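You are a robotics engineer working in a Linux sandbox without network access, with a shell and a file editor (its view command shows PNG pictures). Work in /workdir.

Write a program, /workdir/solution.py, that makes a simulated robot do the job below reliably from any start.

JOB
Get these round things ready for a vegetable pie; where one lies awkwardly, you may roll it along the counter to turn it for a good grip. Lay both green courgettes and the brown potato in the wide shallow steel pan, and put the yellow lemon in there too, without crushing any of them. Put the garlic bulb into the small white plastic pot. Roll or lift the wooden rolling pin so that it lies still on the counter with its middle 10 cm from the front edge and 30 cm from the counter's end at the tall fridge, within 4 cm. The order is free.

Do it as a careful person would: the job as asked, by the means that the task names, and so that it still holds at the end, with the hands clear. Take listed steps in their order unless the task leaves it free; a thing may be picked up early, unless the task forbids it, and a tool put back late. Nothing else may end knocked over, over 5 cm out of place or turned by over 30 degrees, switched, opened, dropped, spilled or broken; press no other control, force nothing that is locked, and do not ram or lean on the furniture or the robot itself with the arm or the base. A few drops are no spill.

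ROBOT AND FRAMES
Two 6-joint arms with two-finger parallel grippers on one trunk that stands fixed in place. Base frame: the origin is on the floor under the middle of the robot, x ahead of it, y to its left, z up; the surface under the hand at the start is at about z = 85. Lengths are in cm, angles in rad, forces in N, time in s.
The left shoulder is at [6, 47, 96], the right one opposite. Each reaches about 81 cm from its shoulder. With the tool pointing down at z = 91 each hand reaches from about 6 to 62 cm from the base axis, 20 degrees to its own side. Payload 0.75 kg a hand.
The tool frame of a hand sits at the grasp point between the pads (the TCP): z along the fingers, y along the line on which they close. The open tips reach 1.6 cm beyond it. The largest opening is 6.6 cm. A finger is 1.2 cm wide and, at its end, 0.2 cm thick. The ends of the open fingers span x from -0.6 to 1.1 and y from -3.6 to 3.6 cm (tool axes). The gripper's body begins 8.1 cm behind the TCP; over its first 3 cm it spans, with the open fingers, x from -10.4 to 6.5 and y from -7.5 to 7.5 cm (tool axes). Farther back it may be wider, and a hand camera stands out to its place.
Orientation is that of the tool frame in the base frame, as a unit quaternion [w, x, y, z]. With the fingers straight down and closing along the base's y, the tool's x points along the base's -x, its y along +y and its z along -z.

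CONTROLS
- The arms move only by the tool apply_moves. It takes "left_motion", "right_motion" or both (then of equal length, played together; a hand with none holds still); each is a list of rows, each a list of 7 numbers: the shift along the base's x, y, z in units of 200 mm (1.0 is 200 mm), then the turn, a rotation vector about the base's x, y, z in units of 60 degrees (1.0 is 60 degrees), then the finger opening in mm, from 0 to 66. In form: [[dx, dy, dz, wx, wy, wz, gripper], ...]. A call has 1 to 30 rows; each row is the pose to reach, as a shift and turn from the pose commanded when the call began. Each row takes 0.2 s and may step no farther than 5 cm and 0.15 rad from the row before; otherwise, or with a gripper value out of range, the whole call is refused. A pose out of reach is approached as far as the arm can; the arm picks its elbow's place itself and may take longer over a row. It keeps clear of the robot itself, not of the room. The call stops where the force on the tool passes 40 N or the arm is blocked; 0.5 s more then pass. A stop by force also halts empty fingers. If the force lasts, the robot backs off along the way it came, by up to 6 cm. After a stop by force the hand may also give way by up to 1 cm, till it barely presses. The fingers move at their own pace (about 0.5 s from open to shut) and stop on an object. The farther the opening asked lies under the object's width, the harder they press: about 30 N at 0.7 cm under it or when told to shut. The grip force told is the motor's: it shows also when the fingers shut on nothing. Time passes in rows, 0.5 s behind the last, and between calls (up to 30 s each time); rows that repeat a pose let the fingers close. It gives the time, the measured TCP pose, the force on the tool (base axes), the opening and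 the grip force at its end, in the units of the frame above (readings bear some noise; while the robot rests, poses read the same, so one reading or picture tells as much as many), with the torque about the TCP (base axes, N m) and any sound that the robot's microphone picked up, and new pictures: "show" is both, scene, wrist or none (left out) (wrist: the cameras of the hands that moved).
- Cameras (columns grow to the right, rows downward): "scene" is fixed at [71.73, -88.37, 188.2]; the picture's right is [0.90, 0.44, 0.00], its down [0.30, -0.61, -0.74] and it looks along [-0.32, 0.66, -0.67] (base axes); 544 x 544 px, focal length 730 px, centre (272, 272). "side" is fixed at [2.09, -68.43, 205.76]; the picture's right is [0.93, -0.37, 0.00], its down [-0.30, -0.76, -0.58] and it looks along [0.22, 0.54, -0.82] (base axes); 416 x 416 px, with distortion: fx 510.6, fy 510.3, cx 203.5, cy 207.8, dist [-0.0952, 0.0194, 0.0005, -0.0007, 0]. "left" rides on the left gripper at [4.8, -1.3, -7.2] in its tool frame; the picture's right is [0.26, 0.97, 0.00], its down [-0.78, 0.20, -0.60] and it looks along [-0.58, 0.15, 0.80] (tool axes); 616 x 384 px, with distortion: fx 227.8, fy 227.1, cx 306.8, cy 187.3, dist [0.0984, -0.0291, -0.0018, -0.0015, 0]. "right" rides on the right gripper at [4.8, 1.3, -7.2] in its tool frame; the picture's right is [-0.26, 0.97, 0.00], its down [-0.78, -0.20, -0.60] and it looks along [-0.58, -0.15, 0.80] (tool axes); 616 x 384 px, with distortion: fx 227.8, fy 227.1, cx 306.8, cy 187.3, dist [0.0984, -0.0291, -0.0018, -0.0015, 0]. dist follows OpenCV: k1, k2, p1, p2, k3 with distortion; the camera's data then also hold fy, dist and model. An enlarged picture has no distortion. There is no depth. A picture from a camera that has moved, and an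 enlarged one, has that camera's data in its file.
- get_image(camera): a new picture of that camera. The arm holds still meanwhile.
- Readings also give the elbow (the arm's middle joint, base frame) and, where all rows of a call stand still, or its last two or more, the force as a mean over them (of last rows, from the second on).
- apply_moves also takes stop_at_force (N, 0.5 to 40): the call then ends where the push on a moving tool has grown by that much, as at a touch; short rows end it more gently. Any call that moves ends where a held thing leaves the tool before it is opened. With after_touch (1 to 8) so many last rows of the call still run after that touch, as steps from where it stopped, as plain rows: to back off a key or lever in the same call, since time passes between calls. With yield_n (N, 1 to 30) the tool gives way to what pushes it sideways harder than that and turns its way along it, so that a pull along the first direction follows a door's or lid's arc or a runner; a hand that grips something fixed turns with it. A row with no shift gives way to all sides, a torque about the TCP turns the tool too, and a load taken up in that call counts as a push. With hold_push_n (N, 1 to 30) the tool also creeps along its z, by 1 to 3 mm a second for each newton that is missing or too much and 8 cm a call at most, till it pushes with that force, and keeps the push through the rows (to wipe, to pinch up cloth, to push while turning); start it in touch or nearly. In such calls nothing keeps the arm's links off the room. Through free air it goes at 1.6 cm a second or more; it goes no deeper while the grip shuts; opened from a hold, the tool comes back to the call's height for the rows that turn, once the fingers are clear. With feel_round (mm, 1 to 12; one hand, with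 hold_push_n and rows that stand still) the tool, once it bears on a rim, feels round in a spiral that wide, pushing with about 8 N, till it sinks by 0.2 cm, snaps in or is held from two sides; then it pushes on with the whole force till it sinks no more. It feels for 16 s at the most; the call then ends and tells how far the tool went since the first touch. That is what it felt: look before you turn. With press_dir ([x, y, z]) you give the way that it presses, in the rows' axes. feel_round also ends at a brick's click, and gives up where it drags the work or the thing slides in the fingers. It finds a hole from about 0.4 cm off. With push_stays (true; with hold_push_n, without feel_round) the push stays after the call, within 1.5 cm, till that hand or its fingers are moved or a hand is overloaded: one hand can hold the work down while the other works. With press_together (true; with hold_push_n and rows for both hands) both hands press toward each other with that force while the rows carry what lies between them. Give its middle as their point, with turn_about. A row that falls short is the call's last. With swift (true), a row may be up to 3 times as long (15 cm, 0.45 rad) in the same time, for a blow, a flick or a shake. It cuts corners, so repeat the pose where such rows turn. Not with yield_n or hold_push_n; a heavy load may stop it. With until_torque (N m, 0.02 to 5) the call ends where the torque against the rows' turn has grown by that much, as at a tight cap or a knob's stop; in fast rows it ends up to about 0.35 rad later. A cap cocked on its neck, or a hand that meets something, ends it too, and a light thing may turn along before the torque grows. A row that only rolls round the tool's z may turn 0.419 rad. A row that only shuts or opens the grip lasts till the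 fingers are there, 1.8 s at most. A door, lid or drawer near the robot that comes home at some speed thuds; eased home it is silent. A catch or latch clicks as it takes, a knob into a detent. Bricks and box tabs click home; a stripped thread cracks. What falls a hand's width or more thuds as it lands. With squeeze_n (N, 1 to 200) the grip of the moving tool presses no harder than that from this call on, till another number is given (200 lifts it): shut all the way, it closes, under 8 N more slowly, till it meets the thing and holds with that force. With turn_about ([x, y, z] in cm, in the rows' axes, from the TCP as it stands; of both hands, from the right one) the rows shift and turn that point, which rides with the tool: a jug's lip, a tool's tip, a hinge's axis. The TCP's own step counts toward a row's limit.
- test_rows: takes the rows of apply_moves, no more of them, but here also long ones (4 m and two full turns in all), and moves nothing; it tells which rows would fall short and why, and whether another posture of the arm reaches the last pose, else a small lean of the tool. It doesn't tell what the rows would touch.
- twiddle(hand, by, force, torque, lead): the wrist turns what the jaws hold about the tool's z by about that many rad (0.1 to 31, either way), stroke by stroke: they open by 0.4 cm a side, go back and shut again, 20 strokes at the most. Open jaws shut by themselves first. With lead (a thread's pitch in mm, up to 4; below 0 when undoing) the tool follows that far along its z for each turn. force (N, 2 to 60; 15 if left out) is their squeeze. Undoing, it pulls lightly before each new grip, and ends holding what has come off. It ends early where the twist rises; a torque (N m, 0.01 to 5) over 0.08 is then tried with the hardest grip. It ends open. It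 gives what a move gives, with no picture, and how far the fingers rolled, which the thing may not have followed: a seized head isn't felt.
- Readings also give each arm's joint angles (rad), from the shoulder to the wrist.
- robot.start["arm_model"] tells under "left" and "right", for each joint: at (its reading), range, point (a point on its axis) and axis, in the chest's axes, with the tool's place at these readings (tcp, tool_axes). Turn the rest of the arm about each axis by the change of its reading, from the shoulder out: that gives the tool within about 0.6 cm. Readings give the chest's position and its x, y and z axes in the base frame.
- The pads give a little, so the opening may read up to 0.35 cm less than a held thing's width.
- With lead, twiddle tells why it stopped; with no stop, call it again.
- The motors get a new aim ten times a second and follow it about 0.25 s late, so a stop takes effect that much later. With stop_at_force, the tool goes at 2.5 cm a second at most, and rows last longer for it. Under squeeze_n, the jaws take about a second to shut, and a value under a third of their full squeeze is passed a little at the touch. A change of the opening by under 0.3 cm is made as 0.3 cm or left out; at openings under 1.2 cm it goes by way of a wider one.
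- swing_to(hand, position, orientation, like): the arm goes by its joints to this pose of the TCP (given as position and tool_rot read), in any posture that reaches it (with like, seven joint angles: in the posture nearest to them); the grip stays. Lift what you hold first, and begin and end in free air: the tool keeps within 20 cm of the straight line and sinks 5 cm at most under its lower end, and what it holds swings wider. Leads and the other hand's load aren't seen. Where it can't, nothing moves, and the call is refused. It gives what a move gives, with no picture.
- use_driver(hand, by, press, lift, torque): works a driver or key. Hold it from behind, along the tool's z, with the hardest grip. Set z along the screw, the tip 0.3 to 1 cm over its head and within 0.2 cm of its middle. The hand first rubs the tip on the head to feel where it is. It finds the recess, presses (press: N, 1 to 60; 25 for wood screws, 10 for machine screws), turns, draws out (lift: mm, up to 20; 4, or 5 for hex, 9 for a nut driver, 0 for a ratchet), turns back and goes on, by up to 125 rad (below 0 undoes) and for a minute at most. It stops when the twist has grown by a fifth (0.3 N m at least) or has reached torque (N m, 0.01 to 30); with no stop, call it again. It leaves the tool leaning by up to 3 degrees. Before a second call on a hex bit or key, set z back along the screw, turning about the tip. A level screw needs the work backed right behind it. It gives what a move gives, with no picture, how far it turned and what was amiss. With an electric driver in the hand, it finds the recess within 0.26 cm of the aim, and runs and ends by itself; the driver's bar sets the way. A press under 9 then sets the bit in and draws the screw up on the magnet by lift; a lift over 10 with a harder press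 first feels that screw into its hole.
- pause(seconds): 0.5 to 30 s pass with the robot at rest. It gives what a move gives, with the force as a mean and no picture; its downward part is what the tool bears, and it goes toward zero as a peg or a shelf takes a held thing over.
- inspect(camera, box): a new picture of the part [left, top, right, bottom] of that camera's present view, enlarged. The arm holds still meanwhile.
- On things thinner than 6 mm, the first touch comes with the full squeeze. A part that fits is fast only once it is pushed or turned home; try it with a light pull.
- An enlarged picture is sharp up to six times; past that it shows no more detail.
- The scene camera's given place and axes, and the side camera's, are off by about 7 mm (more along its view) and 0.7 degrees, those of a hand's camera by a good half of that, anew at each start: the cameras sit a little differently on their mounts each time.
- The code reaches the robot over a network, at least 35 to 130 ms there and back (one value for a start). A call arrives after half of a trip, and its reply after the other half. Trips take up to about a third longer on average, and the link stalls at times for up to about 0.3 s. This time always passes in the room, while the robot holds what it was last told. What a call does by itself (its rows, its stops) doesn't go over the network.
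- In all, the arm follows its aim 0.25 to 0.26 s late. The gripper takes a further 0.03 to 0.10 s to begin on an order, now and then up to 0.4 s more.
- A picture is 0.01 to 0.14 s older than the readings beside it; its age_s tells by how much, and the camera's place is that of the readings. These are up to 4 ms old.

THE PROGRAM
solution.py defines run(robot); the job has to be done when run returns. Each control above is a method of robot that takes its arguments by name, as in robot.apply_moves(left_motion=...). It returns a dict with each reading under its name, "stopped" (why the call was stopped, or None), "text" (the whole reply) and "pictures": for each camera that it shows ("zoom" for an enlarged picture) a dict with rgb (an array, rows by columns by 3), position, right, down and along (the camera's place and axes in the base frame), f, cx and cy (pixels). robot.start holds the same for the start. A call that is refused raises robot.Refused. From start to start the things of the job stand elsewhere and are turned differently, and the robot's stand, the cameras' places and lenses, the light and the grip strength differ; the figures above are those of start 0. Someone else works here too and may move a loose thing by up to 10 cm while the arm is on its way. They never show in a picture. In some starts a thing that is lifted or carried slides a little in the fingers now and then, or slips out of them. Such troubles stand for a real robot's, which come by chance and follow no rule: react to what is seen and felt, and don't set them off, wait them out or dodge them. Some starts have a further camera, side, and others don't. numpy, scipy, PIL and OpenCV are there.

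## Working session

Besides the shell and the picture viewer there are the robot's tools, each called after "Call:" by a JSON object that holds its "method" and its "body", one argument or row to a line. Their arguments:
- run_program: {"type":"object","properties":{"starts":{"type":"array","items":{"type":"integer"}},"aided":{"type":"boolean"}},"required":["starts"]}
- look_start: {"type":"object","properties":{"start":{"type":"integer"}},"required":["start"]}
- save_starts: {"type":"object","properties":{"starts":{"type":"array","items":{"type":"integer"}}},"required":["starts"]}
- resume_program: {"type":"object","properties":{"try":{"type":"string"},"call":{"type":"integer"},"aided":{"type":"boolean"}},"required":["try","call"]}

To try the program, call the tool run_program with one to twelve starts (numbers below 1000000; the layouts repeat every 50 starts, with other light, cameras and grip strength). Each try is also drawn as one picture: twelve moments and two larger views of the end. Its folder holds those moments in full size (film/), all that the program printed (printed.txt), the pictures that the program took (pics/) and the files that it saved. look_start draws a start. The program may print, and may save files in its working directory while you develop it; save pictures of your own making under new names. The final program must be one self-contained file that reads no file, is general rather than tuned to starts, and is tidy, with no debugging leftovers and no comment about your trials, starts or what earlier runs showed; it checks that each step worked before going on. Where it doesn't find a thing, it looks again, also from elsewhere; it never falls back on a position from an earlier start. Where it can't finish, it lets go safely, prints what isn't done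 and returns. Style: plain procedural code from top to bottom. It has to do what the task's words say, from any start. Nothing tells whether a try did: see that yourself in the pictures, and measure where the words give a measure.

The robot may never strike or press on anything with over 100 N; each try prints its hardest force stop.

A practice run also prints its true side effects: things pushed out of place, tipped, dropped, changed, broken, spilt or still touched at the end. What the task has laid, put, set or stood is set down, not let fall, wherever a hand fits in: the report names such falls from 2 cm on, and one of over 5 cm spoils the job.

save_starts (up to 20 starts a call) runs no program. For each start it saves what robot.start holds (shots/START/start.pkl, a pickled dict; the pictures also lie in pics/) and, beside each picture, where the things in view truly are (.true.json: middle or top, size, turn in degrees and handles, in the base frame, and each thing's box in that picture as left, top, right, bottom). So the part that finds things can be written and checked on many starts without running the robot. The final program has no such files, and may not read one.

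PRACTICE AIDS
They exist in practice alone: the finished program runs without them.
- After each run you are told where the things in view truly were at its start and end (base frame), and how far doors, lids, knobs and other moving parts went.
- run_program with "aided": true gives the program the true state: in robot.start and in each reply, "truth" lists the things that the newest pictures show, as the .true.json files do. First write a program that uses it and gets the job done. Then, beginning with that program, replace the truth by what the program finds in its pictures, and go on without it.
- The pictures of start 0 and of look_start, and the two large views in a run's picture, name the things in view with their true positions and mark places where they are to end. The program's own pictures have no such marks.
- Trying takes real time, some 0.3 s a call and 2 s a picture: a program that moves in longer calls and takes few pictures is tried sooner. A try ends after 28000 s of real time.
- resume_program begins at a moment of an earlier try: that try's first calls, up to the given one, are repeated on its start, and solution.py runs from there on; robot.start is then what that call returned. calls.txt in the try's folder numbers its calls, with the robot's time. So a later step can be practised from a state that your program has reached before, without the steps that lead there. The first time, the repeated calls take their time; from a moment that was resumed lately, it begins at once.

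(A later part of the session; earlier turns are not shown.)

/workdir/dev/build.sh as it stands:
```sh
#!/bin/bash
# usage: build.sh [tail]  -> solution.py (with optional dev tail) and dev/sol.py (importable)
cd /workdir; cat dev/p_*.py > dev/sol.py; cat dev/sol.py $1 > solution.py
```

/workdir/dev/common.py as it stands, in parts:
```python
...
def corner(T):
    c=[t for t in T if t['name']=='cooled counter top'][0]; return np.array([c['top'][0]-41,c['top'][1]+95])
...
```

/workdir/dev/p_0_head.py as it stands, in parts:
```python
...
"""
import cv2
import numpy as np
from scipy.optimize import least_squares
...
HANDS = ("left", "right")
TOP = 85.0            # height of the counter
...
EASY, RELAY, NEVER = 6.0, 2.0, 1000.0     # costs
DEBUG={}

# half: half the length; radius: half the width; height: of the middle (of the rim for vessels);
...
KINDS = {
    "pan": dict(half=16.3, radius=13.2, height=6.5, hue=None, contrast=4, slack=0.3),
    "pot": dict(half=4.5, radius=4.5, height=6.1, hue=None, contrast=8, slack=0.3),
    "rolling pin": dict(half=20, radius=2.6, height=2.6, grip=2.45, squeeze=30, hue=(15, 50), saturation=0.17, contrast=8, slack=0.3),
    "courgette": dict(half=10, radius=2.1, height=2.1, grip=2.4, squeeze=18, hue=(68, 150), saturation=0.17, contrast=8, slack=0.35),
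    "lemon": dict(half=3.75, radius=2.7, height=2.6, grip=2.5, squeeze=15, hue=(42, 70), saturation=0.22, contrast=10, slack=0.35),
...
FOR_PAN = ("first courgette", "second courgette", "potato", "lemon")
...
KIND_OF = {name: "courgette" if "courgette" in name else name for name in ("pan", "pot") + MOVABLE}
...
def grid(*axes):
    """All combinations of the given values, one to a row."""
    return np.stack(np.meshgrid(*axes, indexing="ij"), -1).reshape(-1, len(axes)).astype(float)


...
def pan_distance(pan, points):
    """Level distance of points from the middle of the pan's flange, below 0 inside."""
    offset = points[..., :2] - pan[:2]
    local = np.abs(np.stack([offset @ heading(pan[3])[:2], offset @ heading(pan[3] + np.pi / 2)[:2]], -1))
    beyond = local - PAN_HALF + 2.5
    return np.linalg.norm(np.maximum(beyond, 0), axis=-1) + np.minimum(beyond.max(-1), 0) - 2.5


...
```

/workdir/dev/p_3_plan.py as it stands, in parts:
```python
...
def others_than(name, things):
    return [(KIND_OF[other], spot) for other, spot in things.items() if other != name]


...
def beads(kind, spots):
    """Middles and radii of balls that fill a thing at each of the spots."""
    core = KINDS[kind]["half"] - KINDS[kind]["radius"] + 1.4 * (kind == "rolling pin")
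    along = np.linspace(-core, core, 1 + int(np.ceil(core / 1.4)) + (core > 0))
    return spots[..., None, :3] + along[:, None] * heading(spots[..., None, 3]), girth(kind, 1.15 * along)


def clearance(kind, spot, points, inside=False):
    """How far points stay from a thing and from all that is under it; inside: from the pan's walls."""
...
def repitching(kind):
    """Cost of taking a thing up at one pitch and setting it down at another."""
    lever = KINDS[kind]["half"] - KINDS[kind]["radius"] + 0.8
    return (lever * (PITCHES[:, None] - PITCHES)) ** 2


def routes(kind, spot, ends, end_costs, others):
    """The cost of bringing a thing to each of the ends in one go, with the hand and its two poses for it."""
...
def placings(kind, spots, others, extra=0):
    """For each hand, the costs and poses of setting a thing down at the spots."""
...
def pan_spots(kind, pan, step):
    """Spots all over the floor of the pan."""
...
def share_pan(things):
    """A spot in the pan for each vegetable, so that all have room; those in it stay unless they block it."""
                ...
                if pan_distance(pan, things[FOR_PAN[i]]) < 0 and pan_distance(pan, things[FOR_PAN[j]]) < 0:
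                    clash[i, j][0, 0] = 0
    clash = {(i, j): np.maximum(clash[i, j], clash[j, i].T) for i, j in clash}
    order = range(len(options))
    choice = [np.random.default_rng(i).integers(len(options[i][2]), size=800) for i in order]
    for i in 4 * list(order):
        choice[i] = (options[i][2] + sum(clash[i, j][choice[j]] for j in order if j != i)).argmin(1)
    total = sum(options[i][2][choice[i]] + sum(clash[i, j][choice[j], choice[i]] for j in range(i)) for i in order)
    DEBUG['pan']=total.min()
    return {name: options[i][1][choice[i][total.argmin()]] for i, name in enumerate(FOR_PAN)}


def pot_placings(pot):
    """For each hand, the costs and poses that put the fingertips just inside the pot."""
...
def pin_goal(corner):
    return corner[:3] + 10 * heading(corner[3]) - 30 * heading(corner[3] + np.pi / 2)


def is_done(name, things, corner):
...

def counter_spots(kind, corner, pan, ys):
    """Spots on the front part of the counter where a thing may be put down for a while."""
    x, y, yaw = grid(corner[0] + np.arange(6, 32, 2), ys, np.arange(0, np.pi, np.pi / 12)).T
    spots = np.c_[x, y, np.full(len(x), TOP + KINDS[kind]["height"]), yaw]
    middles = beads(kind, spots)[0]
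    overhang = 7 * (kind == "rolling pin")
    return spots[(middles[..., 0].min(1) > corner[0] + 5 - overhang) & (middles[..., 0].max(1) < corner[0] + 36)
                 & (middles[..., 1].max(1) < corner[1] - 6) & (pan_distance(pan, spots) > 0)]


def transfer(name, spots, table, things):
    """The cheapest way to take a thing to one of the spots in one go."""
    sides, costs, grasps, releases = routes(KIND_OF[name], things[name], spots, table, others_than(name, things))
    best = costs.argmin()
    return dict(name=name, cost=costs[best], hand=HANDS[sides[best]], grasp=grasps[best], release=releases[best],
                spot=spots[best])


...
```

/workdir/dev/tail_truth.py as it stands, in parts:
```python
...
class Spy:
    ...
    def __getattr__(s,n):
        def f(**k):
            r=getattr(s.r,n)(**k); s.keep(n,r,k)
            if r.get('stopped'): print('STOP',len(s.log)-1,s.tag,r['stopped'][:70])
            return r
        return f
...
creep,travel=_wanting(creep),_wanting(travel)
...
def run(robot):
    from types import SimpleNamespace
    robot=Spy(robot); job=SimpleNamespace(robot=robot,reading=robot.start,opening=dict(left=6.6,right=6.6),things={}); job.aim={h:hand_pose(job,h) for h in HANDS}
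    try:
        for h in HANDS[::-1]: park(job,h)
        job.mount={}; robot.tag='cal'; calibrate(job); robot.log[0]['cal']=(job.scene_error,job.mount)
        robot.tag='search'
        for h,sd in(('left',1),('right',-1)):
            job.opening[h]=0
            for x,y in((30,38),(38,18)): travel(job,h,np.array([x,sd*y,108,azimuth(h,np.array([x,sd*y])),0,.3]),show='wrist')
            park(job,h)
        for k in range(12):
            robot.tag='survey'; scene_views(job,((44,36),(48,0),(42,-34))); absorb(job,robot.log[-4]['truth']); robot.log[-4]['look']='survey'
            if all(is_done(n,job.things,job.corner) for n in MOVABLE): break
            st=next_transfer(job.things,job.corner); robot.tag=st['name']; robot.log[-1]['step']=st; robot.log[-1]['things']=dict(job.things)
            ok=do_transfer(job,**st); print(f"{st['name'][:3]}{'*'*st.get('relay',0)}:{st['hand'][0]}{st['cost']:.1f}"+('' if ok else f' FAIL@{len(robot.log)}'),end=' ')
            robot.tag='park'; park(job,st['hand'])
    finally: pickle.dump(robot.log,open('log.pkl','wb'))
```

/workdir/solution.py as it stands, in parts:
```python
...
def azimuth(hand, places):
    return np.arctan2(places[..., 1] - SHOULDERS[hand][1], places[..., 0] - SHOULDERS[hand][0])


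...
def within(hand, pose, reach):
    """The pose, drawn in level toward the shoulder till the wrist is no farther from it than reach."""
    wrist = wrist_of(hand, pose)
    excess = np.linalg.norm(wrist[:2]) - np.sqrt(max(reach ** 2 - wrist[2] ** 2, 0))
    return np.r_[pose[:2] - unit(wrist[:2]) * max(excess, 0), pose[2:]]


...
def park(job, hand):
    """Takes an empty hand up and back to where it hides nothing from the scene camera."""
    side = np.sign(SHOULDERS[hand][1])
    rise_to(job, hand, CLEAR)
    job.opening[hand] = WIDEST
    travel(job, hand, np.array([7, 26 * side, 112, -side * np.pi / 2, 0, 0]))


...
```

View /workdir/dev/a.jpg

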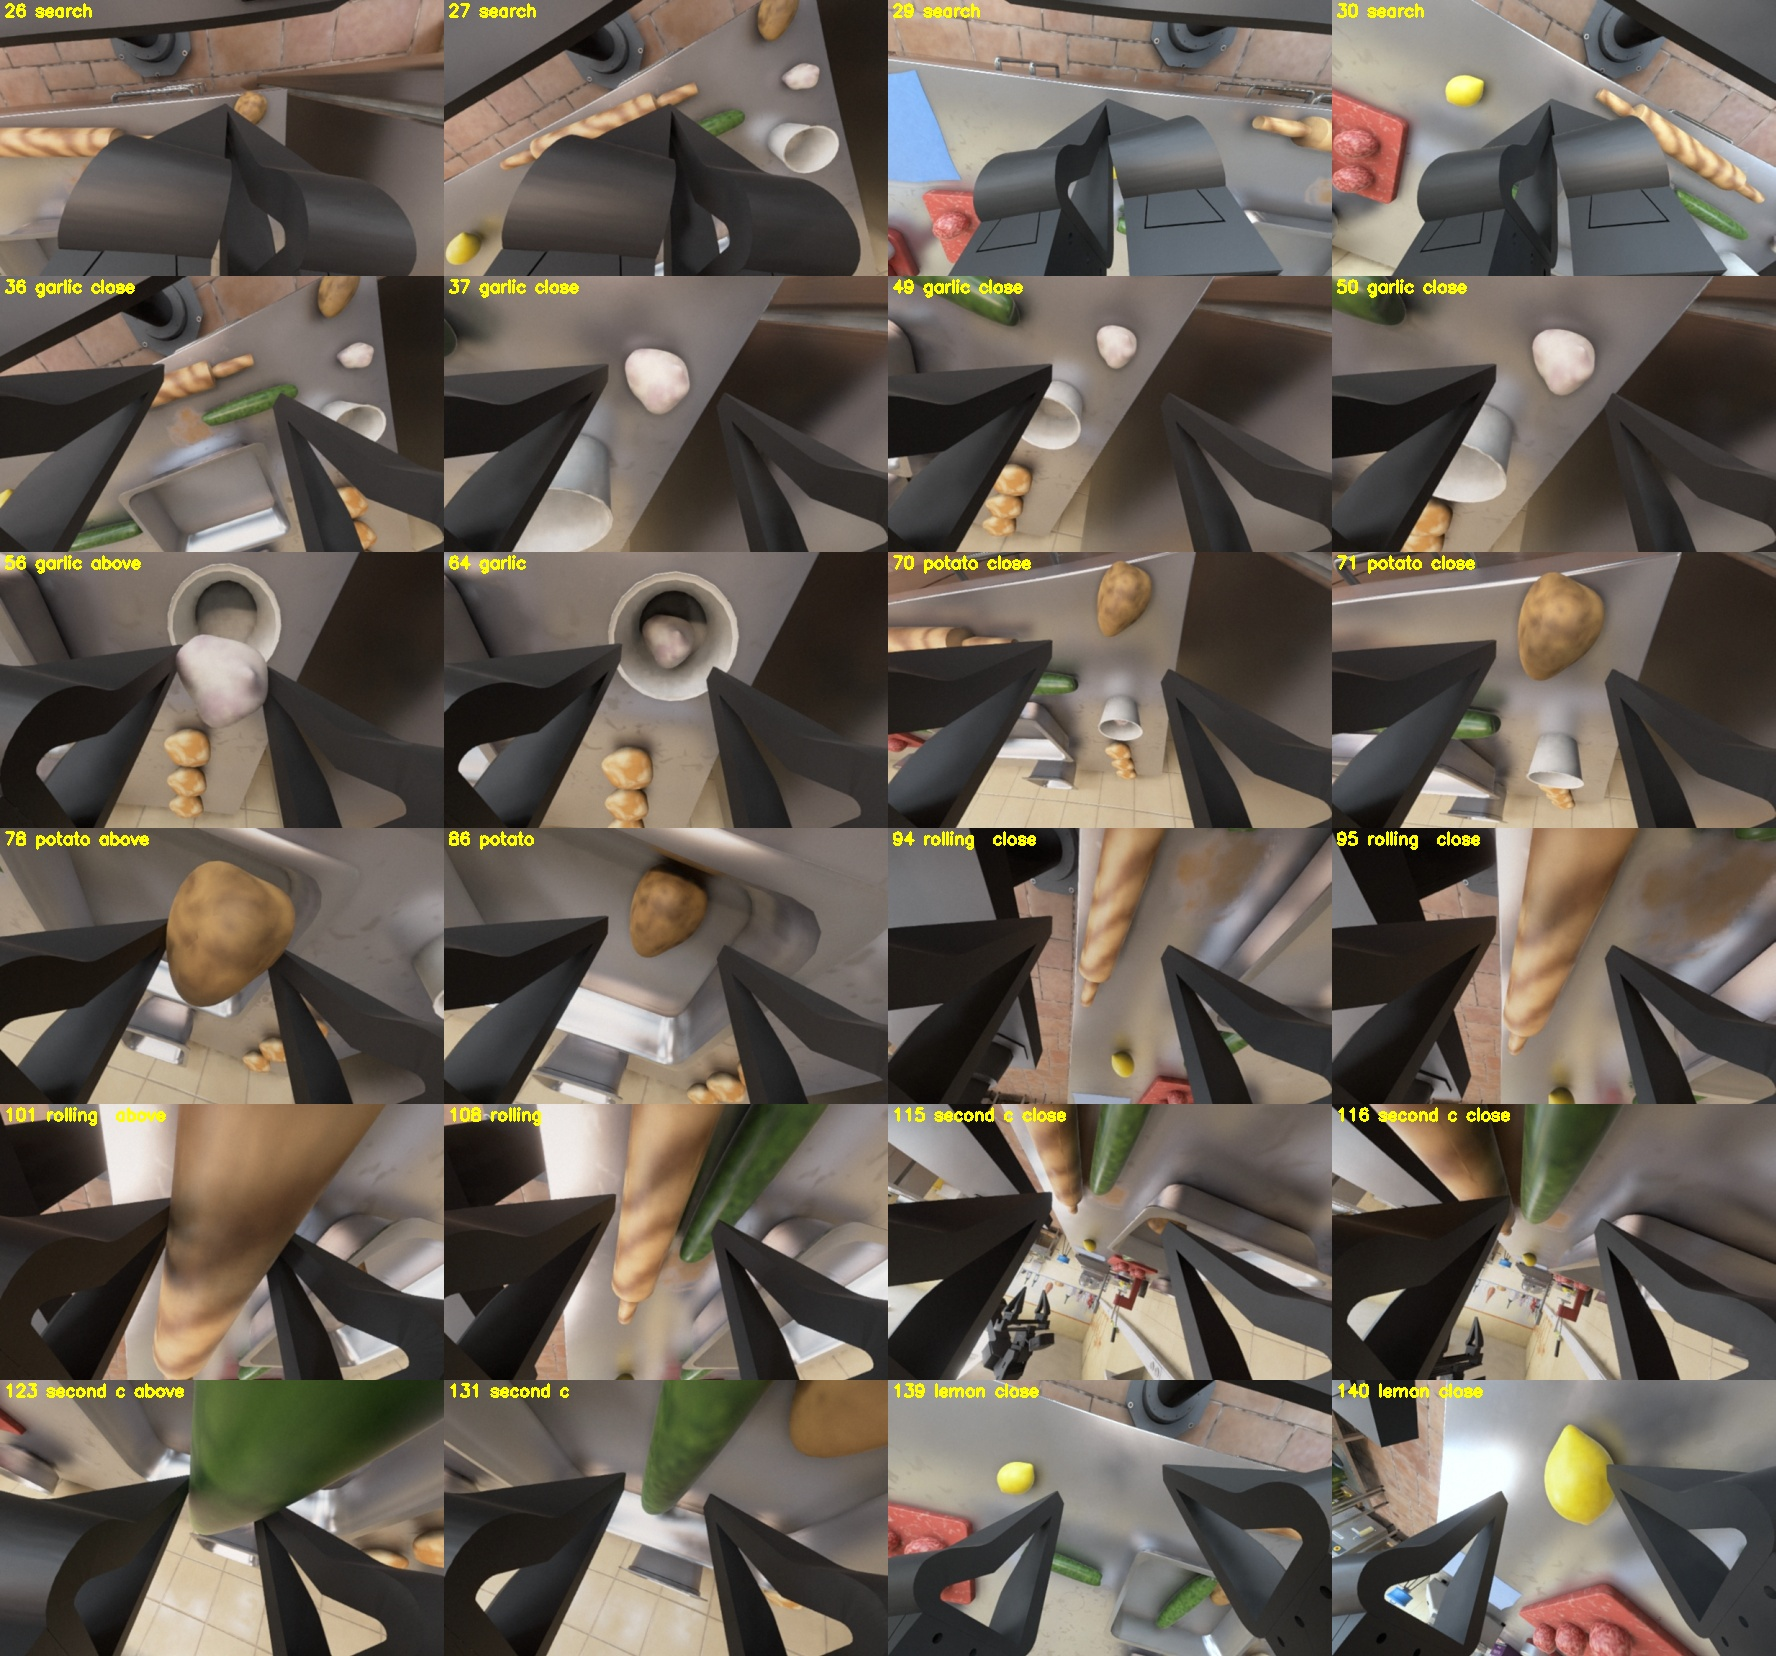

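```bash
cd /workdir; cat dev/t_plan.py
```

```text
import sys,time; sys.path.insert(0,'/workdir/dev')
from common import *
import sol as S
N={'wide steel pan':'pan','deli pot':'pot','unpeeled potato':'potato'}
def truthings(T):
    th={}
    for t in T:
        n=N.get(t['name'],t['name'])
        if n=='courgette': n='second courgette' if 'first courgette' in th else 'first courgette'
        if n in S.KIND_OF: th[n]=np.r_[t['centre'][:2],85+S.KINDS[S.KIND_OF[n]]['height'],np.radians(t['yaw'])]
    return th,np.r_[corner(T),85,0]
def draw(th,c,steps):
    im=np.full((70*4,115*4,3),255,np.uint8); P=lambda p:(int((65-p[1])*4),int((83-p[0])*4))
    cv2.line(im,P((c[0],-60)),P(c),(0,0,0));cv2.line(im,P((90,c[1])),P(c),(0,0,0))
    for n,s in th.items():
        k=S.KIND_OF[n]; col={'courgette':(0,140,0),'pan':(90,90,90),'potato':(30,80,130),'garlic':(200,0,200),'pot':(200,100,0),'lemon':(0,200,230),'rolling pin':(60,130,200)}[k]
        if k=='pan': cv2.polylines(im,[np.array([P(s[:3]+a*15.15*S.heading(s[3])+b*12.1*S.heading(s[3]+np.pi/2)) for a,b in((1,1),(1,-1),(-1,-1),(-1,1))])],True,col,1)
        else:
            for m,r in zip(*S.beads(k,s)): cv2.circle(im,P(m),int(r*4),col,-1)
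    for st in steps:
        for q in st['release'][:3]+S.pose_rotation(st['release']).apply(S.hand_points(5.5)[[0,1,8,9,19,20,27,28]]): cv2.circle(im,P(q),1,(0,0,255) if st['hand']=='left' else (255,0,0),-1)
    return im
def simulate(th,c,tag):
    out=[];steps=[];t0=time.time()
    for k in range(12):
        if all(S.is_done(n,th,c) for n in S.MOVABLE): break
        st=S.next_transfer(th,c); steps.append(st)
        if k==0: out.append(f"pan{S.DEBUG['pan']:.0f}")
        if st is None: out.append('STUCK'); steps.pop(); break
        th[st['name']]=st['spot'].copy()
        out.append(f"{st['name'][:3]}{'*'*st.get('relay',0)}:{st['hand'][0]}{st['cost']:.1f}({np.degrees(st['release'][5]):.0f},{np.degrees(st['release'][4]):.0f})")
    print(tag,' '.join(out),f'{time.time()-t0:.0f}s',flush=True)
    return draw(th,c,steps)
if __name__=='__main__':
    ims=[simulate(*truthings(load(int(i))[1]),i) for i in sys.argv[1:]]
    mont(ims,'dev/a.jpg',4,sys.argv[1:],.9)
```

```bash
cd /workdir; python3 - <<'E'
p='dev/p_3_plan.py'; s=open(p).read()
s=s[:s.index('def transfer(')]
s=s.replace("    DEBUG['pan']=total.min()\n","")
s+='''def end_placings(name, things, corner, shares):
    """The spots where a thing may end, and for each hand the costs and poses of setting it down there."""
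    kind, others = KIND_OF[name], others_than(name, things)
    if name == "garlic":
        return things["pot"][None], pot_placings(things["pot"])
    if name in FOR_PAN:
        return shares[name][None], placings(kind, shares[name][None], others)
    x, y, turn = grid(np.arange(-1.5, 1.6, 0.5), [-1, 0, 1], np.arange(-0.6, 0.61, 0.1)).T
    ends = np.c_[pin_goal(corner)[:2] + np.c_[x, y], 0 * x + TOP + KINDS[kind]["height"], corner[3] + np.pi / 2 + turn]
    return ends, placings(kind, ends, others, 0.6 * (x ** 2 + y ** 2) + 4 * turn ** 2)


def transfer(name, spots, table, things, waiting, failures):
    """The cheapest way to take a thing to one of the spots in one go, leaving room round the waiting things."""
    kind = KIND_OF[name]
    table = {hand: (costs + 2 * failures[name, hand], poses) for hand, (costs, poses) in table.items()}
    sides, costs, grasps, releases = routes(kind, things[name], spots, table, others_than(name, things))
    middles, radii = beads(kind, spots)
    for other in waiting:
        if other != name and name != "garlic":
            gap = (clearance(KIND_OF[other], things[other], middles) - radii).min(1)
            costs = costs + 1.5 * np.maximum(4 - gap, 0) * (pan_distance(things["pan"], spots) > 0)
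    best = costs.argmin()
    return dict(name=name, cost=costs[best], hand=HANDS[sides[best]], grasp=grasps[best], release=releases[best],
                spot=spots[best])


def best_transfer(names, things, corner, shares, waiting, failures):
    """The cheapest step that takes one of the named things to its place, or to where a hand can take it on."""
    steps = [transfer(name, *end_placings(name, things, corner, shares), things, waiting, failures) for name in names]
    for name in names if min(step["cost"] for step in steps) > EASY else ():
        kind = KIND_OF[name]
        spots = counter_spots(kind, corner, things["pan"])
        if name in FOR_PAN:
            spots = np.vstack([spots, pan_spots(kind, things["pan"], 2)])
        table = placings(kind, spots, others_than(name, things))
        settled = {other: spot for other, spot in things.items() if other not in waiting}
        final = end_placings(name, settled, corner, shares)[1]
        onward = np.min([(table[hand][0][:, :, None] + repitching(kind) + final[hand][0].min(0)).min((1, 2))
                         for hand in HANDS], 0)
        table = {hand: (costs + onward[:, None] + RELAY, poses) for hand, (costs, poses) in table.items()}
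        steps.append(transfer(name, spots, table, things, waiting, failures))
    return min(steps, key=lambda step: step["cost"])


def next_transfer(things, corner, failures):
    """The best next step. The rolling pin comes last, unless it is in the way."""
    shares = {} if all(is_done(name, things, corner) for name in FOR_PAN) else share_pan(things)
    waiting = [name for name in FOR_PAN + ("garlic",) if not is_done(name, things, corner)
               or not np.array_equal(shares.get(name, things[name]), things[name])]
    if not waiting:
        return best_transfer(["rolling pin"], things, corner, shares, waiting, failures)
    step = best_transfer(waiting, things, corner, shares, waiting, failures)
    if step["cost"] > EASY:
        without_pin = {name: spot for name, spot in things.items() if name != "rolling pin"}
        if best_transfer(waiting, without_pin, corner, shares, waiting, failures)["cost"] < step["cost"] - 2:
            aside = best_transfer(["rolling pin"], things, corner, shares, waiting, failures)
            if aside["cost"] < step["cost"] + 3 and np.linalg.norm(aside["spot"][:2] - things["rolling pin"][:2]) > 2:
                return aside
    return step
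'''
s=s.replace('def counter_spots(kind, corner, pan, ys):','def counter_spots(kind, corner, pan):').replace('np.arange(6, 32, 2), ys, ','np.arange(6, 32, 2), np.arange(-24, 25, 2), ')
open(p,'w').write(s)
p='dev/p_0_head.py'; s=open(p).read(); s=s.replace('DEBUG={}\n','').replace('import cv2\n','from collections import Counter\nfrom types import SimpleNamespace\n\nimport cv2\n'); open(p,'w').write(s)
p='dev/t_plan.py'; s=open(p).read()
s=s.replace("S.next_transfer(th,c)","S.next_transfer(th,c,S.Counter())").replace("""        if k==0: out.append(f"pan{S.DEBUG['pan']:.0f}")\n""","").replace("{'*'*st.get('relay',0)}","{'' if S.is_done(st['name'],th,c) else '*'}")
open(p,'w').write(s)
E
dev/build.sh dev/tail_truth.py; export OMP_NUM_THREADS=1; (python3 dev/t_plan.py 0 1 2 3 4 5 6 7 8 9 > /tmp/a.txt 2>&1 &  python3 dev/t_plan.py 10 11 12 13 14 15 16 17 18 19 > /tmp/b.txt 2>&1; wait); cat /tmp/a.txt /tmp/b.txt
```

```text
Still running in the background as job /tmp/bash_jobs.1000/7e9f3153aeed (pid 2788).
```

```bash
cat /tmp/a.txt /tmp/b.txt
```

```text
0 pot:l0.1(0,0) gar:l0.2(-9,-0) lem:r1.5(-22,0) sec:l2.4(-12,0) fir*:r4.4(0,0) fir:l2.3(-30,0) rol:l0.0(0,0) 69s
1 lem:r0.6(-12,0) fir:r2.0(-22,0) gar:l2.9(-37,-0) sec*:l5.8(0,0) sec:r3.6(-37,0) pot*:l6.4(0,0) pot:r4.0(-30,-10) rol:l0.8(-12,0) 96s
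2 lem:r0.1(0,0) gar:l0.7(-17,-0) fir:r2.6(-30,-10) pot:r3.4(-37,0) sec:l4.6(-30,0) rol:l1.8(-30,0) 42s
3 gar:l0.0(-3,-0) sec:l0.1(0,0) pot:l0.5(-12,0) lem:r3.1(-30,-10) fir*:r3.1(-12,0) fir:l0.7(-12,0) rol:l2.8(0,10) 76s
4 pot:l1.0(0,0) gar:l1.0(-23,-0) sec:l3.1(-30,0) lem:l5.8(-22,-10) fir*:r9.7(-22,0) fir:l5.9(-37,-10) rol:l0.6(0,0) 50s
5 gar:l0.0(0,0) lem:r1.3(-12,10) fir:r1.6(-22,0) sec:l2.3(-22,0) pot:l2.9(-22,10) rol:l0.2(0,0) 42s
6 gar:l0.0(0,0) fir:r0.8(-12,0) lem:r1.7(-12,-10) pot:l1.9(-22,-10) sec:l2.9(-22,0) rol:l0.6(-12,0) 47s
7 gar:l0.0(0,0) pot:l1.7(0,10) sec:l2.7(-22,-10) lem:r5.5(-22,-20) fir*:r5.8(0,0) fir:l3.7(-37,0) rol:l0.0(0,0) 49s
8 gar:l0.1(-6,-0) pot:l0.4(-12,0) lem:r2.9(-37,0) sec:l3.4(-30,10) fir:r3.7(-30,10) rol:l0.1(0,0) 40s
9 gar:l0.2(-6,-0) lem:r1.5(-12,0) pot:l3.3(-22,10) fir:r6.1(-37,10) sec*:l6.6(0,0) sec:r4.5(-37,0) rol:l0.7(-12,0) 57s
10 gar:l0.0(0,0) pot:l1.9(-12,-10) sec:l7.4(-37,-10) lem:r8.9(-30,-20) fir*:r11.4(-12,0) fir:l8.1(-37,10) rol:l0.0(0,0) 108s
11 gar:l0.0(0,0) lem:r0.4(0,0) fir:r0.6(-12,0) pot:l3.1(-22,10) sec*:l5.1(0,0) sec:r2.9(-30,0) rol:l2.0(-22,0) 68s
12 gar:l0.1(-6,-0) pot:l0.4(-12,0) sec:l0.7(-12,0) lem:r1.7(-12,10) fir:r4.8(-37,-10) rol:l0.1(0,0) 51s
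13 lem:r0.4(0,0) pot:r1.6(-22,0) fir:r1.9(-22,0) gar:l3.1(-40,-0) sec*:l6.5(0,0) sec:r4.3(-37,-10) rol*:r2.1(0,0) rol:l0.0(0,0) 63s
14 gar:l0.0(0,0) lem:r0.2(0,0) fir:r0.7(0,0) sec:l4.0(-30,-10) pot:r4.2(-22,0) rol:l2.4(-30,0) 47s
15 gar:l0.0(0,0) pot:l1.2(-12,0) lem:r3.9(-22,10) sec:l4.0(-30,-10) fir:r5.5(-30,10) rol:l0.1(0,0) 37s
16 gar:l0.0(0,0) lem:r1.1(-12,0) fir:r3.9(-30,10) pot:l6.7(-22,20) rol:l0.3(-12,0) sec*:l6.0(0,0) sec:r3.8(-30,0) 83s
17 gar:l0.1(-6,-0) pot:l0.3(0,0) sec:l2.1(-22,10) lem:r4.6(-30,10) fir*:r7.1(0,0) fir:l4.8(-37,0) rol:l0.8(-12,0) 53s
18 gar:l0.1(-3,-0) pot:l0.5(0,0) sec:l2.2(-12,10) lem:l2.3(-22,0) fir*:r7.9(-22,0) fir:l4.3(-37,10) rol:l0.0(0,0) 53s
19 gar:l0.0(0,0) lem:r0.1(0,0) fir:r0.8(-12,0) sec:r4.9(-30,0) pot*:l2.8(0,0) pot:r0.7(-12,0) rol:l2.3(-30,0) 60s
```

```bash
cd /workdir; python3 - <<'E'
p='dev/tail_truth.py'; s=open(p).read()
s=s.replace("""            if r.get('stopped'): print('STOP',len(s.log)-1,s.tag,r['stopped'][:70])
""","""            if r.get('stopped'): print('STOP',len(s.log)-1,s.tag,r['stopped'][:50])
            if 'out of reach' in r.get('text',''): print('SHORT',len(s.log)-1,end=' ')
""")
old=s[s.index("        robot.tag='search'"):s.index("        for k in range(12)")]
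new='''        robot.tag='search'; F=Counter()
        for h,sd in(('left',1),('right',-1)):
            for x,y in((40,42),(42,20)): travel(job,h,np.array([x,sd*y,104,azimuth(h,np.array([x,sd*y])),0,-.1]),show='wrist')
            park(job,h)
'''
s=s.replace(old,new).replace("next_transfer(job.things,job.corner)","next_transfer(job.things,job.corner,F)")
s=s.replace("""print(f"{st['name'][:3]}{'*'*st.get('relay',0)}:{st['hand'][0]}{st['cost']:.1f}"+""","""F[st['name'],st['hand']]+=not ok; print(f"{st['name'][:3]}:{st['hand'][0]}"+""")
s=s.replace("""    finally:""","""        robot.tag='verify'
        for h,sd in(('left',1),('right',-1)):
            P=job.things['pan'][:2]+[-5,4*sd]; travel(job,h,within(h,np.r_[P,103,azimuth(h,P),0,-.35],56),show='wrist'); park(job,h)
    finally:""")
open(p,'w').write(s)
E
dev/build.sh dev/tail_truth.py; tail -22 solution.py
```

```text
    job.robot.log[-1]['look']='close'
    absorb(job,job.reading['truth']); return True
def run(robot):
    from types import SimpleNamespace
    robot=Spy(robot); job=SimpleNamespace(robot=robot,reading=robot.start,opening=dict(left=6.6,right=6.6),things={}); job.aim={h:hand_pose(job,h) for h in HANDS}
    try:
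        for h in HANDS[::-1]: park(job,h)
        job.mount={}; robot.tag='cal'; calibrate(job); robot.log[0]['cal']=(job.scene_error,job.mount)
        robot.tag='search'; F=Counter()
        for h,sd in(('left',1),('right',-1)):
            for x,y in((40,42),(42,20)): travel(job,h,np.array([x,sd*y,104,azimuth(h,np.array([x,sd*y])),0,-.1]),show='wrist')
            park(job,h)
        for k in range(12):
            robot.tag='survey'; scene_views(job,((44,36),(48,0),(42,-34))); absorb(job,robot.log[-4]['truth']); robot.log[-4]['look']='survey'
            if all(is_done(n,job.things,job.corner) for n in MOVABLE): break
            st=next_transfer(job.things,job.corner,F); robot.tag=st['name']; robot.log[-1]['step']=st; robot.log[-1]['things']=dict(job.things)
            ok=do_transfer(job,**st); F[st['name'],st['hand']]+=not ok; print(f"{st['name'][:3]}:{st['hand'][0]}"+('' if ok else f' FAIL@{len(robot.log)}'),end=' ')
            robot.tag='park'; park(job,st['hand'])
        robot.tag='verify'
        for h,sd in(('left',1),('right',-1)):
            P=job.things['pan'][:2]+[-5,4*sd]; travel(job,h,within(h,np.r_[P,103,azimuth(h,P),0,-.35],56),show='wrist'); park(job,h)
    finally: pickle.dump(robot.log,open('log.pkl','wb'))
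```

Call:
{"method": "run_program", "body": {
  "starts": [53,54,55,57,60,61,63,66,67,68],
  "aided": true
}}

```text
start 53: the program ran to its end; ended at 399 s after 196 calls; force stops 0; side effects: none; picture: runs/010_start53/film.png
truly, at the start (base frame, cm): courgette middle [51.1, -12.4, 87.1], turned 62.0 degrees; wide steel pan middle [47.3, 15.9, 88.2], turned -88.0 degrees; courgette middle [48.9, 40.3, 87.1], turned -12.0 degrees; unpeeled potato middle [26.9, 53.8, 87.4], turned -50.0 degrees; garlic middle [38.5, 47.1, 87.1], turned -80.0 degrees; deli pot middle [57.7, 54.6, 88.1], turned -28.0 degrees; lemon middle [36.4, -22.0, 87.6], turned -179.0 degrees; rolling pin middle [24.4, 22.5, 87.6], turned -89.0 degrees; cooled counter top top [61.0, -35.0, 85.0], turned -90.0 degrees; mince portion middle [56.0, -43.0, 88.9], turned -174.0 degrees; mince portion middle [56.0, -53.0, 88.9], turned 67.0 degrees; mince portion middle [56.0, -63.0, 88.9], turned 56.0 degrees; wiping cloth middle [35.2, -75.1, 85.0], its own corners [[21.3, -64.4, 85.1], [24.2, -88.2, 85.1], [48.2, -85.5, 85.1], [45.4, -61.8, 85.1]], 100% lying open; prep board middle [61.0, -53.0, 85.9], turned -88.0 degrees
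truly, at the end (base frame, cm): courgette middle [46.6, 23.5, 87.5], turned -163.0 degrees; wide steel pan middle [47.3, 15.9, 88.2], turned -88.0 degrees; courgette middle [47.2, 16.7, 87.5], turned 18.0 degrees; unpeeled potato middle [51.4, 9.5, 87.8], turned -60.0 degrees; garlic middle [57.4, 54.8, 87.4], turned -10.0 degrees; deli pot middle [57.5, 54.6, 88.1], turned -28.0 degrees; lemon middle [43.9, 8.6, 88.0], turned -123.0 degrees; rolling pin middle [28.4, 29.9, 87.5], turned -101.0 degrees; cooled counter top top [61.0, -35.0, 85.0], turned -90.0 degrees
truly, parts that move: top cold drawer slides from 0 (shut) to 460 (open) mm: 0 at the start, 0 to 0 on the way, 0 at the end
gar:l sec:l pot:l lem:r fir:r fir:l rol:l

start 54: the program ran to its end; ended at 396 s after 199 calls; force stops 0; side effects: none; picture: runs/010_start54/film.png
truly, at the start (base frame, cm): courgette middle [57.6, -10.7, 87.1], turned 171.0 degrees; wide steel pan middle [61.4, 10.5, 88.2], turned 3.0 degrees; courgette middle [63.4, 32.4, 87.1], turned 162.0 degrees; unpeeled potato middle [39.7, 49.5, 87.4], turned 83.0 degrees; garlic middle [47.8, 43.4, 87.1], turned -115.0 degrees; deli pot middle [67.8, 48.0, 88.1], turned -81.0 degrees; lemon middle [41.1, -14.5, 87.6], turned 101.0 degrees; rolling pin middle [38.0, 14.6, 87.6], turned -90.0 degrees; cooled counter top top [71.0, -40.0, 85.0], turned -90.0 degrees; mince portion middle [66.0, -48.0, 88.9], turned -174.0 degrees
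truly, at the end (base frame, cm): courgette middle [62.8, 9.0, 87.5], turned 169.0 degrees; wide steel pan middle [61.4, 10.5, 88.2], turned 3.0 degrees; courgette middle [65.7, 15.9, 87.1], turned 152.0 degrees; unpeeled potato middle [51.5, 15.5, 87.8], turned 4.0 degrees; garlic middle [66.2, 47.9, 87.5], turned -20.0 degrees; deli pot middle [66.9, 48.2, 88.1], turned -79.0 degrees; lemon middle [55.3, 4.0, 88.0], turned 118.0 degrees; rolling pin middle [38.7, 24.9, 87.5], turned -91.0 degrees
truly, parts that move: top cold drawer slides from 0 (shut) to 460 (open) mm: 0 at the start, 0 to 0 on the way, 0 at the end
pot:l gar:l sec:l lem:l fir:r fir:l rol:l

start 55: the program ran to its end; ended at 326 s after 174 calls; force stops 0; side effects: none; picture: runs/010_start55/film.png
truly, at the start (base frame, cm): courgette middle [57.5, -31.5, 87.1], turned -139.0 degrees; wide steel pan middle [55.5, -2.5, 88.2], turned -78.0 degrees; courgette middle [45.3, 22.1, 87.1], turned 178.0 degrees; unpeeled potato middle [30.3, 24.5, 87.4], turned -75.0 degrees; garlic middle [30.4, 36.3, 87.1], turned -175.0 degrees; deli pot middle [51.2, 40.6, 88.1], turned 52.0 degrees; lemon middle [36.0, -40.8, 87.6], turned -147.0 degrees; rolling pin middle [28.9, -3.0, 87.6], turned -90.0 degrees; cooled counter top top [66.0, -45.0, 85.0], turned -90.0 degrees
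truly, at the end (base frame, cm): courgette middle [56.2, -8.3, 87.1], turned -168.0 degrees; wide steel pan middle [55.5, -2.5, 88.2], turned -79.0 degrees; courgette middle [55.9, 3.3, 87.5], turned 145.0 degrees; unpeeled potato middle [47.5, 3.3, 87.8], turned 14.0 degrees; garlic middle [50.7, 40.2, 87.4], turned 104.0 degrees; deli pot middle [51.2, 40.5, 88.1], turned 52.0 degrees; lemon middle [49.4, -5.0, 87.9], turned -170.0 degrees; rolling pin middle [35.2, 20.2, 87.6], turned -93.0 degrees; cooled counter top top [66.0, -45.0, 85.0], turned -90.0 degrees
truly, parts that move: top cold drawer slides from 0 (shut) to 460 (open) mm: 0 at the start, 0 to 0 on the way, 0 at the end
gar:l lem:r pot:l fir:r sec:l rol:l

start 57: the program ran to its end; ended at 449 s after 229 calls; force stops 0; side effects: sample pot was pushed out of place; sample pot is still touched; sample pot was dropped, not set down; picture: runs/010_start57/film.png
truly, at the start (base frame, cm): courgette middle [51.1, -17.2, 87.1], turned -39.0 degrees; wide steel pan middle [60.1, 7.5, 88.2], turned 0.0 degrees; courgette middle [51.3, 36.7, 87.1], turned 3.0 degrees; unpeeled potato middle [34.0, 49.3, 87.4], turned -105.0 degrees; garlic middle [46.1, 50.4, 87.1], turned -4.0 degrees; deli pot middle [55.7, 50.4, 88.1], turned 98.0 degrees; lemon middle [37.5, -20.9, 87.6], turned -99.0 degrees; rolling pin middle [32.4, 16.0, 87.6], turned 81.0 degrees; cooled counter top top [66.0, -40.0, 85.0], turned -90.0 degrees; mince portion middle [61.0, -48.0, 88.9], turned -174.0 degrees; mince portion middle [61.0, -58.0, 88.9], turned 67.0 degrees
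truly, at the end (base frame, cm): courgette middle [64.7, 11.8, 87.1], turned 153.0 degrees; wide steel pan middle [60.1, 7.5, 88.2], turned 0.0 degrees; courgette middle [56.7, 6.2, 87.5], turned -17.0 degrees; unpeeled potato middle [50.7, 14.7, 87.8], turned 150.0 degrees; garlic middle [5.9, 25.9, 85.8], turned -111.0 degrees; deli pot middle [5.6, 26.4, 86.4], turned 7.0 degrees; lemon middle [52.9, 2.5, 88.0], turned -71.0 degrees; rolling pin middle [34.3, 25.0, 87.5], turned 95.0 degrees; cooled counter top top [66.0, -40.0, 85.0], turned -90.0 degrees
truly, parts that move: top cold drawer slides from 0 (shut) to 460 (open) mm: 0 at the start, 0 to 0 on the way, 0 at the end
gar:l pot:l sec:l lem:r fir:r FAIL@153 fir:r fir:l rol:l

start 60: the program ran to its end; ended at 453 s after 201 calls; force stops 0; side effects: none; picture: runs/010_start60/film.png
truly, at the start (base frame, cm): courgette middle [63.0, -24.1, 87.1], turned -99.0 degrees; wide steel pan middle [64.3, 5.9, 88.2], turned -91.0 degrees; courgette middle [45.4, 22.5, 87.1], turned 86.0 degrees; unpeeled potato middle [33.4, 42.6, 87.4], turned -26.0 degrees; garlic middle [44.4, 43.5, 87.1], turned 171.0 degrees; deli pot middle [56.3, 39.1, 88.1], turned 167.0 degrees; lemon middle [44.7, -36.4, 87.6], turned 145.0 degrees; rolling pin middle [35.0, 6.5, 87.6], turned -96.0 degrees; cooled counter top top [71.0, -45.0, 85.0], turned -90.0 degrees; wiping cloth middle [45.2, -85.1, 85.0], its own corners [[31.3, -74.4, 85.1], [34.2, -98.2, 85.1], [58.2, -95.5, 85.1], [55.4, -71.8, 85.1]], 100% lying open; mince portion middle [66.0, -63.0, 88.9], turned 67.0 degrees; mince portion middle [66.0, -73.0, 88.9], turned 56.0 degrees; mince portion middle [66.0, -53.0, 88.9],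 turned -174.0 degrees; prep board middle [71.0, -63.0, 85.9], turned -88.0 degrees; mince portion middle [76.0, -63.0, 88.9], turned -101.0 degrees; mince portion middle [76.0, -53.0, 88.9], turned 175.0 degrees
truly, at the end (base frame, cm): courgette middle [66.0, 13.0, 87.1], turned -32.0 degrees; wide steel pan middle [63.8, 5.8, 88.2], turned -92.0 degrees; courgette middle [63.2, 6.2, 87.1], turned 163.0 degrees; unpeeled potato middle [56.6, 13.4, 87.8], turned 14.0 degrees; garlic middle [56.4, 39.1, 87.4], turned 155.0 degrees; deli pot middle [56.2, 39.5, 88.1], turned 169.0 degrees; lemon middle [62.0, -3.7, 87.9], turned -123.0 degrees; rolling pin middle [39.5, 19.7, 87.5], turned -89.0 degrees; cooled counter top top [71.0, -45.0, 85.0], turned -90.0 degrees
truly, parts that move: top cold drawer slides from 0 (shut) to 460 (open) mm: 0 at the start, 0 to 0 on the way, 0 at the end
gar:l pot:l sec:l lem:r fir:r fir:l rol:l

start 61: the program ran to its end; ended at 625 s after 316 calls; force stops 6, the hardest at 40 N; side effects: none; picture: runs/010_start61/film.png
truly, at the start (base frame, cm): courgette middle [48.8, -34.1, 87.1], turned -10.0 degrees; wide steel pan middle [52.0, -11.1, 88.2], turned 11.0 degrees; courgette middle [45.0, 11.3, 87.1], turned 12.0 degrees; unpeeled potato middle [30.1, 28.2, 87.4], turned -30.0 degrees; garlic middle [44.1, 18.9, 87.1], turned -84.0 degrees; deli pot middle [51.8, 30.6, 88.1], turned -134.0 degrees; lemon middle [38.8, -48.2, 87.6], turned -164.0 degrees; rolling pin middle [29.1, -12.4, 87.6], turned -90.0 degrees; cooled counter top top [66.0, -45.0, 85.0], turned -90.0 degrees
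truly, at the end (base frame, cm): courgette middle [53.0, -11.2, 87.1], turned 86.0 degrees; wide steel pan middle [51.8, -11.0, 88.2], turned 12.0 degrees; courgette middle [58.9, -8.5, 87.1], turned -92.0 degrees; unpeeled potato middle [42.9, -6.7, 87.8], turned -74.0 degrees; garlic middle [52.2, 30.1, 87.5], turned -14.0 degrees; deli pot middle [51.7, 30.4, 88.1], turned -130.0 degrees; lemon middle [44.0, -17.5, 87.9], turned -167.0 degrees; rolling pin middle [35.2, 20.0, 87.5], turned -96.0 degrees; cooled counter top top [66.0, -45.0, 85.0], turned -90.0 degrees
truly, parts that move: top cold drawer slides from 0 (shut) to 460 (open) mm: 0 at the start, 0 to 0 on the way, 0 at the end
gar:l lem:r fir:r pot:l sec:l FAIL@145 sec:l FAIL@173 sec:l sec:r STOP 231 rolling pin stopped in row 6 (left hand): the force on the too
STOP 232 rolling pin stopped in row 6 (left hand): the force on the too
STOP 233 rolling pin stopped in row 7 (left hand): the force on the too
rol:l FAIL@243 STOP 255 rolling pin stopped in row 6 (left hand): the force on the too
STOP 256 rolling pin stopped in row 8 (left hand): the force on the too
STOP 257 rolling pin stopped in row 6 (left hand): the force on the too
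rol:l FAIL@267 rol:r rol:l

start 63: the program ran to its end; ended at 399 s after 213 calls; force stops 0; side effects: none; picture: runs/010_start63/film.png
truly, at the start (base frame, cm): courgette middle [50.8, -35.0, 87.1], turned 4.0 degrees; wide steel pan middle [59.7, -13.9, 88.2], turned -4.0 degrees; courgette middle [48.9, 13.5, 87.1], turned 171.0 degrees; unpeeled potato middle [28.9, 13.1, 87.4], turned 69.0 degrees; garlic middle [38.3, 26.8, 87.1], turned 76.0 degrees; deli pot middle [66.1, 14.9, 88.1], turned 176.0 degrees; lemon middle [42.7, -47.1, 87.6], turned -102.0 degrees; rolling pin middle [29.1, -27.2, 87.6], turned -89.0 degrees; cooled counter top top [66.0, -45.0, 85.0], turned -90.0 degrees
truly, at the end (base frame, cm): courgette middle [58.8, -13.7, 87.5], turned 68.0 degrees; wide steel pan middle [59.7, -13.9, 88.2], turned -4.0 degrees; courgette middle [67.8, -16.9, 87.1], turned 56.0 degrees; unpeeled potato middle [52.9, -8.4, 87.8], turned 56.0 degrees; garlic middle [66.1, 14.6, 87.6], turned 86.0 degrees; deli pot middle [65.4, 15.5, 88.1], turned 176.0 degrees; lemon middle [50.2, -18.0, 87.9], turned 179.0 degrees; rolling pin middle [34.3, 20.0, 87.5], turned -88.0 degrees; cooled counter top top [66.0, -45.0, 85.0], turned -90.0 degrees
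truly, parts that move: top cold drawer slides from 0 (shut) to 460 (open) mm: 0 at the start, 0 to 0 on the way, 0 at the end
lem:r pot:r fir:r gar:l sec:l sec:r rol:r rol:l

start 66: the program ran to its end; ended at 393 s after 198 calls; force stops 0; side effects: none; picture: runs/010_start66/film.png
truly, at the start (base frame, cm): courgette middle [51.8, -28.3, 87.1], turned 12.0 degrees; wide steel pan middle [60.5, -7.2, 88.2], turned -1.0 degrees; courgette middle [49.2, 14.0, 87.1], turned -173.0 degrees; unpeeled potato middle [30.9, 34.6, 87.4], turned -147.0 degrees; garlic middle [42.5, 36.5, 87.1], turned 128.0 degrees; deli pot middle [54.4, 29.8, 88.1], turned 169.0 degrees; lemon middle [42.6, -39.2, 87.6], turned -169.0 degrees; rolling pin middle [33.0, -1.8, 87.6], turned -90.0 degrees; cooled counter top top [66.0, -35.0, 85.0], turned -90.0 degrees; wiping cloth middle [40.2, -75.1, 85.0], its own corners [[26.3, -64.4, 85.1], [29.2, -88.2, 85.1], [53.2, -85.5, 85.1], [50.3, -61.8, 85.1]], 100% lying open; mince portion middle [61.0, -63.0, 88.9], turned 56.0 degrees; mince portion middle [61.0, -53.0, 88.9], turned 67.0 degrees; prep board middle [66.0, -53.0, 85.9], turned -88.0 degrees; mince portion middle [61.0, -43.0, 88.9], turned -174.0 degrees; burger press ram middle [74.0, -89.0, 105.8], slid to -0.0 (shut 0.0, open 9.7); mince portion middle [71.0, -53.0, 88.9], turned -101.0 degrees
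truly, at the end (base frame, cm): courgette middle [58.8, -6.1, 87.1], turned 12.0 degrees; wide steel pan middle [60.3, -7.1, 88.2], turned -1.0 degrees; courgette middle [63.2, -11.4, 87.5], turned 29.0 degrees; unpeeled potato middle [54.2, -0.9, 87.8], turned 88.0 degrees; garlic middle [54.2, 29.8, 87.4], turned 95.0 degrees; deli pot middle [54.4, 29.4, 88.1], turned 165.0 degrees; lemon middle [50.8, -13.2, 87.9], turned -180.0 degrees; rolling pin middle [34.8, 30.6, 87.6], turned -99.0 degrees; cooled counter top top [66.0, -35.0, 85.0], turned -90.0 degrees
truly, parts that move: burger press ram slides from 0 (shut) to 97 (open) mm: -0 at the start, -0 to -0 on the way, -0 at the end; top cold drawer slides from 0 (shut) to 460 (open) mm: 0 at the start, 0 to 0 on the way, 0 at the end
gar:l lem:r fir:r pot:l rol:l sec:l sec:r

start 67: the program ran to its end; ended at 395 s after 199 calls; force stops 1, the hardest at 40 N; side effects: none; picture: runs/010_start67/film.png
truly, at the start (base frame, cm): courgette middle [57.1, -22.6, 87.1], turned -53.0 degrees; wide steel pan middle [57.9, 9.5, 88.2], turned -169.0 degrees; courgette middle [48.0, 32.9, 87.1], turned 0.0 degrees; unpeeled potato middle [31.0, 41.6, 87.4], turned 174.0 degrees; garlic middle [41.2, 44.8, 87.1], turned -78.0 degrees; deli pot middle [60.4, 43.5, 88.1], turned 138.0 degrees; lemon middle [42.3, -22.6, 87.6], turned -81.0 degrees; rolling pin middle [33.0, 9.9, 87.6], turned -90.0 degrees; cooled counter top top [66.0, -45.0, 85.0], turned -90.0 degrees; mince portion middle [61.0, -63.0, 88.9], turned 67.0 degrees; mince portion middle [61.0, -53.0, 88.9], turned -174.0 degrees; mince portion middle [61.0, -73.0, 88.9], turned 56.0 degrees; wiping cloth middle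 [40.2, -85.1, 85.0], its own corners [[26.3, -74.4, 85.1], [29.2, -98.2, 85.1], [53.2, -95.5, 85.1], [50.4, -71.8, 85.1]], 100% lying open; prep board middle [66.0, -63.0, 85.9], turned -88.0 degrees; mince portion middle [71.0, -63.0, 88.9], turned -101.0 degrees; mince portion middle [71.0, -53.0, 88.9], turned 175.0 degrees
truly, at the end (base frame, cm): courgette middle [64.7, 11.8, 87.1], turned 130.0 degrees; wide steel pan middle [57.5, 11.1, 88.2], turned -174.0 degrees; courgette middle [56.6, 11.1, 87.5], turned -64.0 degrees; unpeeled potato middle [48.3, 14.4, 87.8], turned -176.0 degrees; garlic middle [60.7, 42.8, 87.5], turned -114.0 degrees; deli pot middle [60.3, 43.1, 88.1], turned 140.0 degrees; lemon middle [52.3, 6.3, 87.9], turned -142.0 degrees; rolling pin middle [33.8, 19.9, 87.6], turned -90.0 degrees; cooled counter top top [66.0, -45.0, 85.0], turned -90.0 degrees
gar:l pot:l sec:l lem:r fir:r STOP 155 first courgette stopped in row 10 (left hand): the force on the to
fir:l rol:l

start 68: the program ran to its end; ended at 637 s after 309 calls; force stops 0; side effects: none; picture: runs/010_start68/film.png
truly, at the start (base frame, cm): courgette middle [58.6, -11.4, 87.1], turned -125.0 degrees; wide steel pan middle [61.3, 15.2, 88.2], turned 10.0 degrees; courgette middle [47.8, 37.9, 87.1], turned -7.0 degrees; unpeeled potato middle [34.1, 46.2, 87.4], turned 175.0 degrees; garlic middle [44.2, 48.9, 87.1], turned 107.0 degrees; deli pot middle [59.9, 50.5, 88.1], turned -19.0 degrees; lemon middle [29.4, -12.3, 87.6], turned 72.0 degrees; rolling pin middle [28.9, 18.0, 87.6], turned -84.0 degrees; cooled counter top top [66.0, -40.0, 85.0], turned -90.0 degrees; mince portion middle [61.0, -48.0, 88.9], turned -174.0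 degrees; mince portion middle [61.0, -58.0, 88.9], turned 67.0 degrees
truly, at the end (base frame, cm): courgette middle [64.7, 14.2, 87.5], turned -4.0 degrees; wide steel pan middle [61.3, 15.2, 88.2], turned 10.0 degrees; courgette middle [64.0, 20.8, 87.1], turned -16.0 degrees; unpeeled potato middle [51.1, 18.1, 87.8], turned -171.0 degrees; garlic middle [59.9, 50.8, 87.4], turned 46.0 degrees; deli pot middle [59.8, 50.6, 88.1], turned -24.0 degrees; lemon middle [55.1, 7.6, 87.9], turned 157.0 degrees; rolling pin middle [33.1, 24.8, 87.6], turned -89.0 degrees; cooled counter top top [66.0, -40.0, 85.0], turned -90.0 degrees
truly, parts that move: top cold drawer slides from 0 (shut) to 460 (open) mm: 0 at the start, 0 to 0 on the way, 0 at the end
gar:l pot:l lem:l sec:l fir:r FAIL@147 fir:r FAIL@176 fir:r FAIL@204 fir:r FAIL@232 fir:r fir:l rol:l
```

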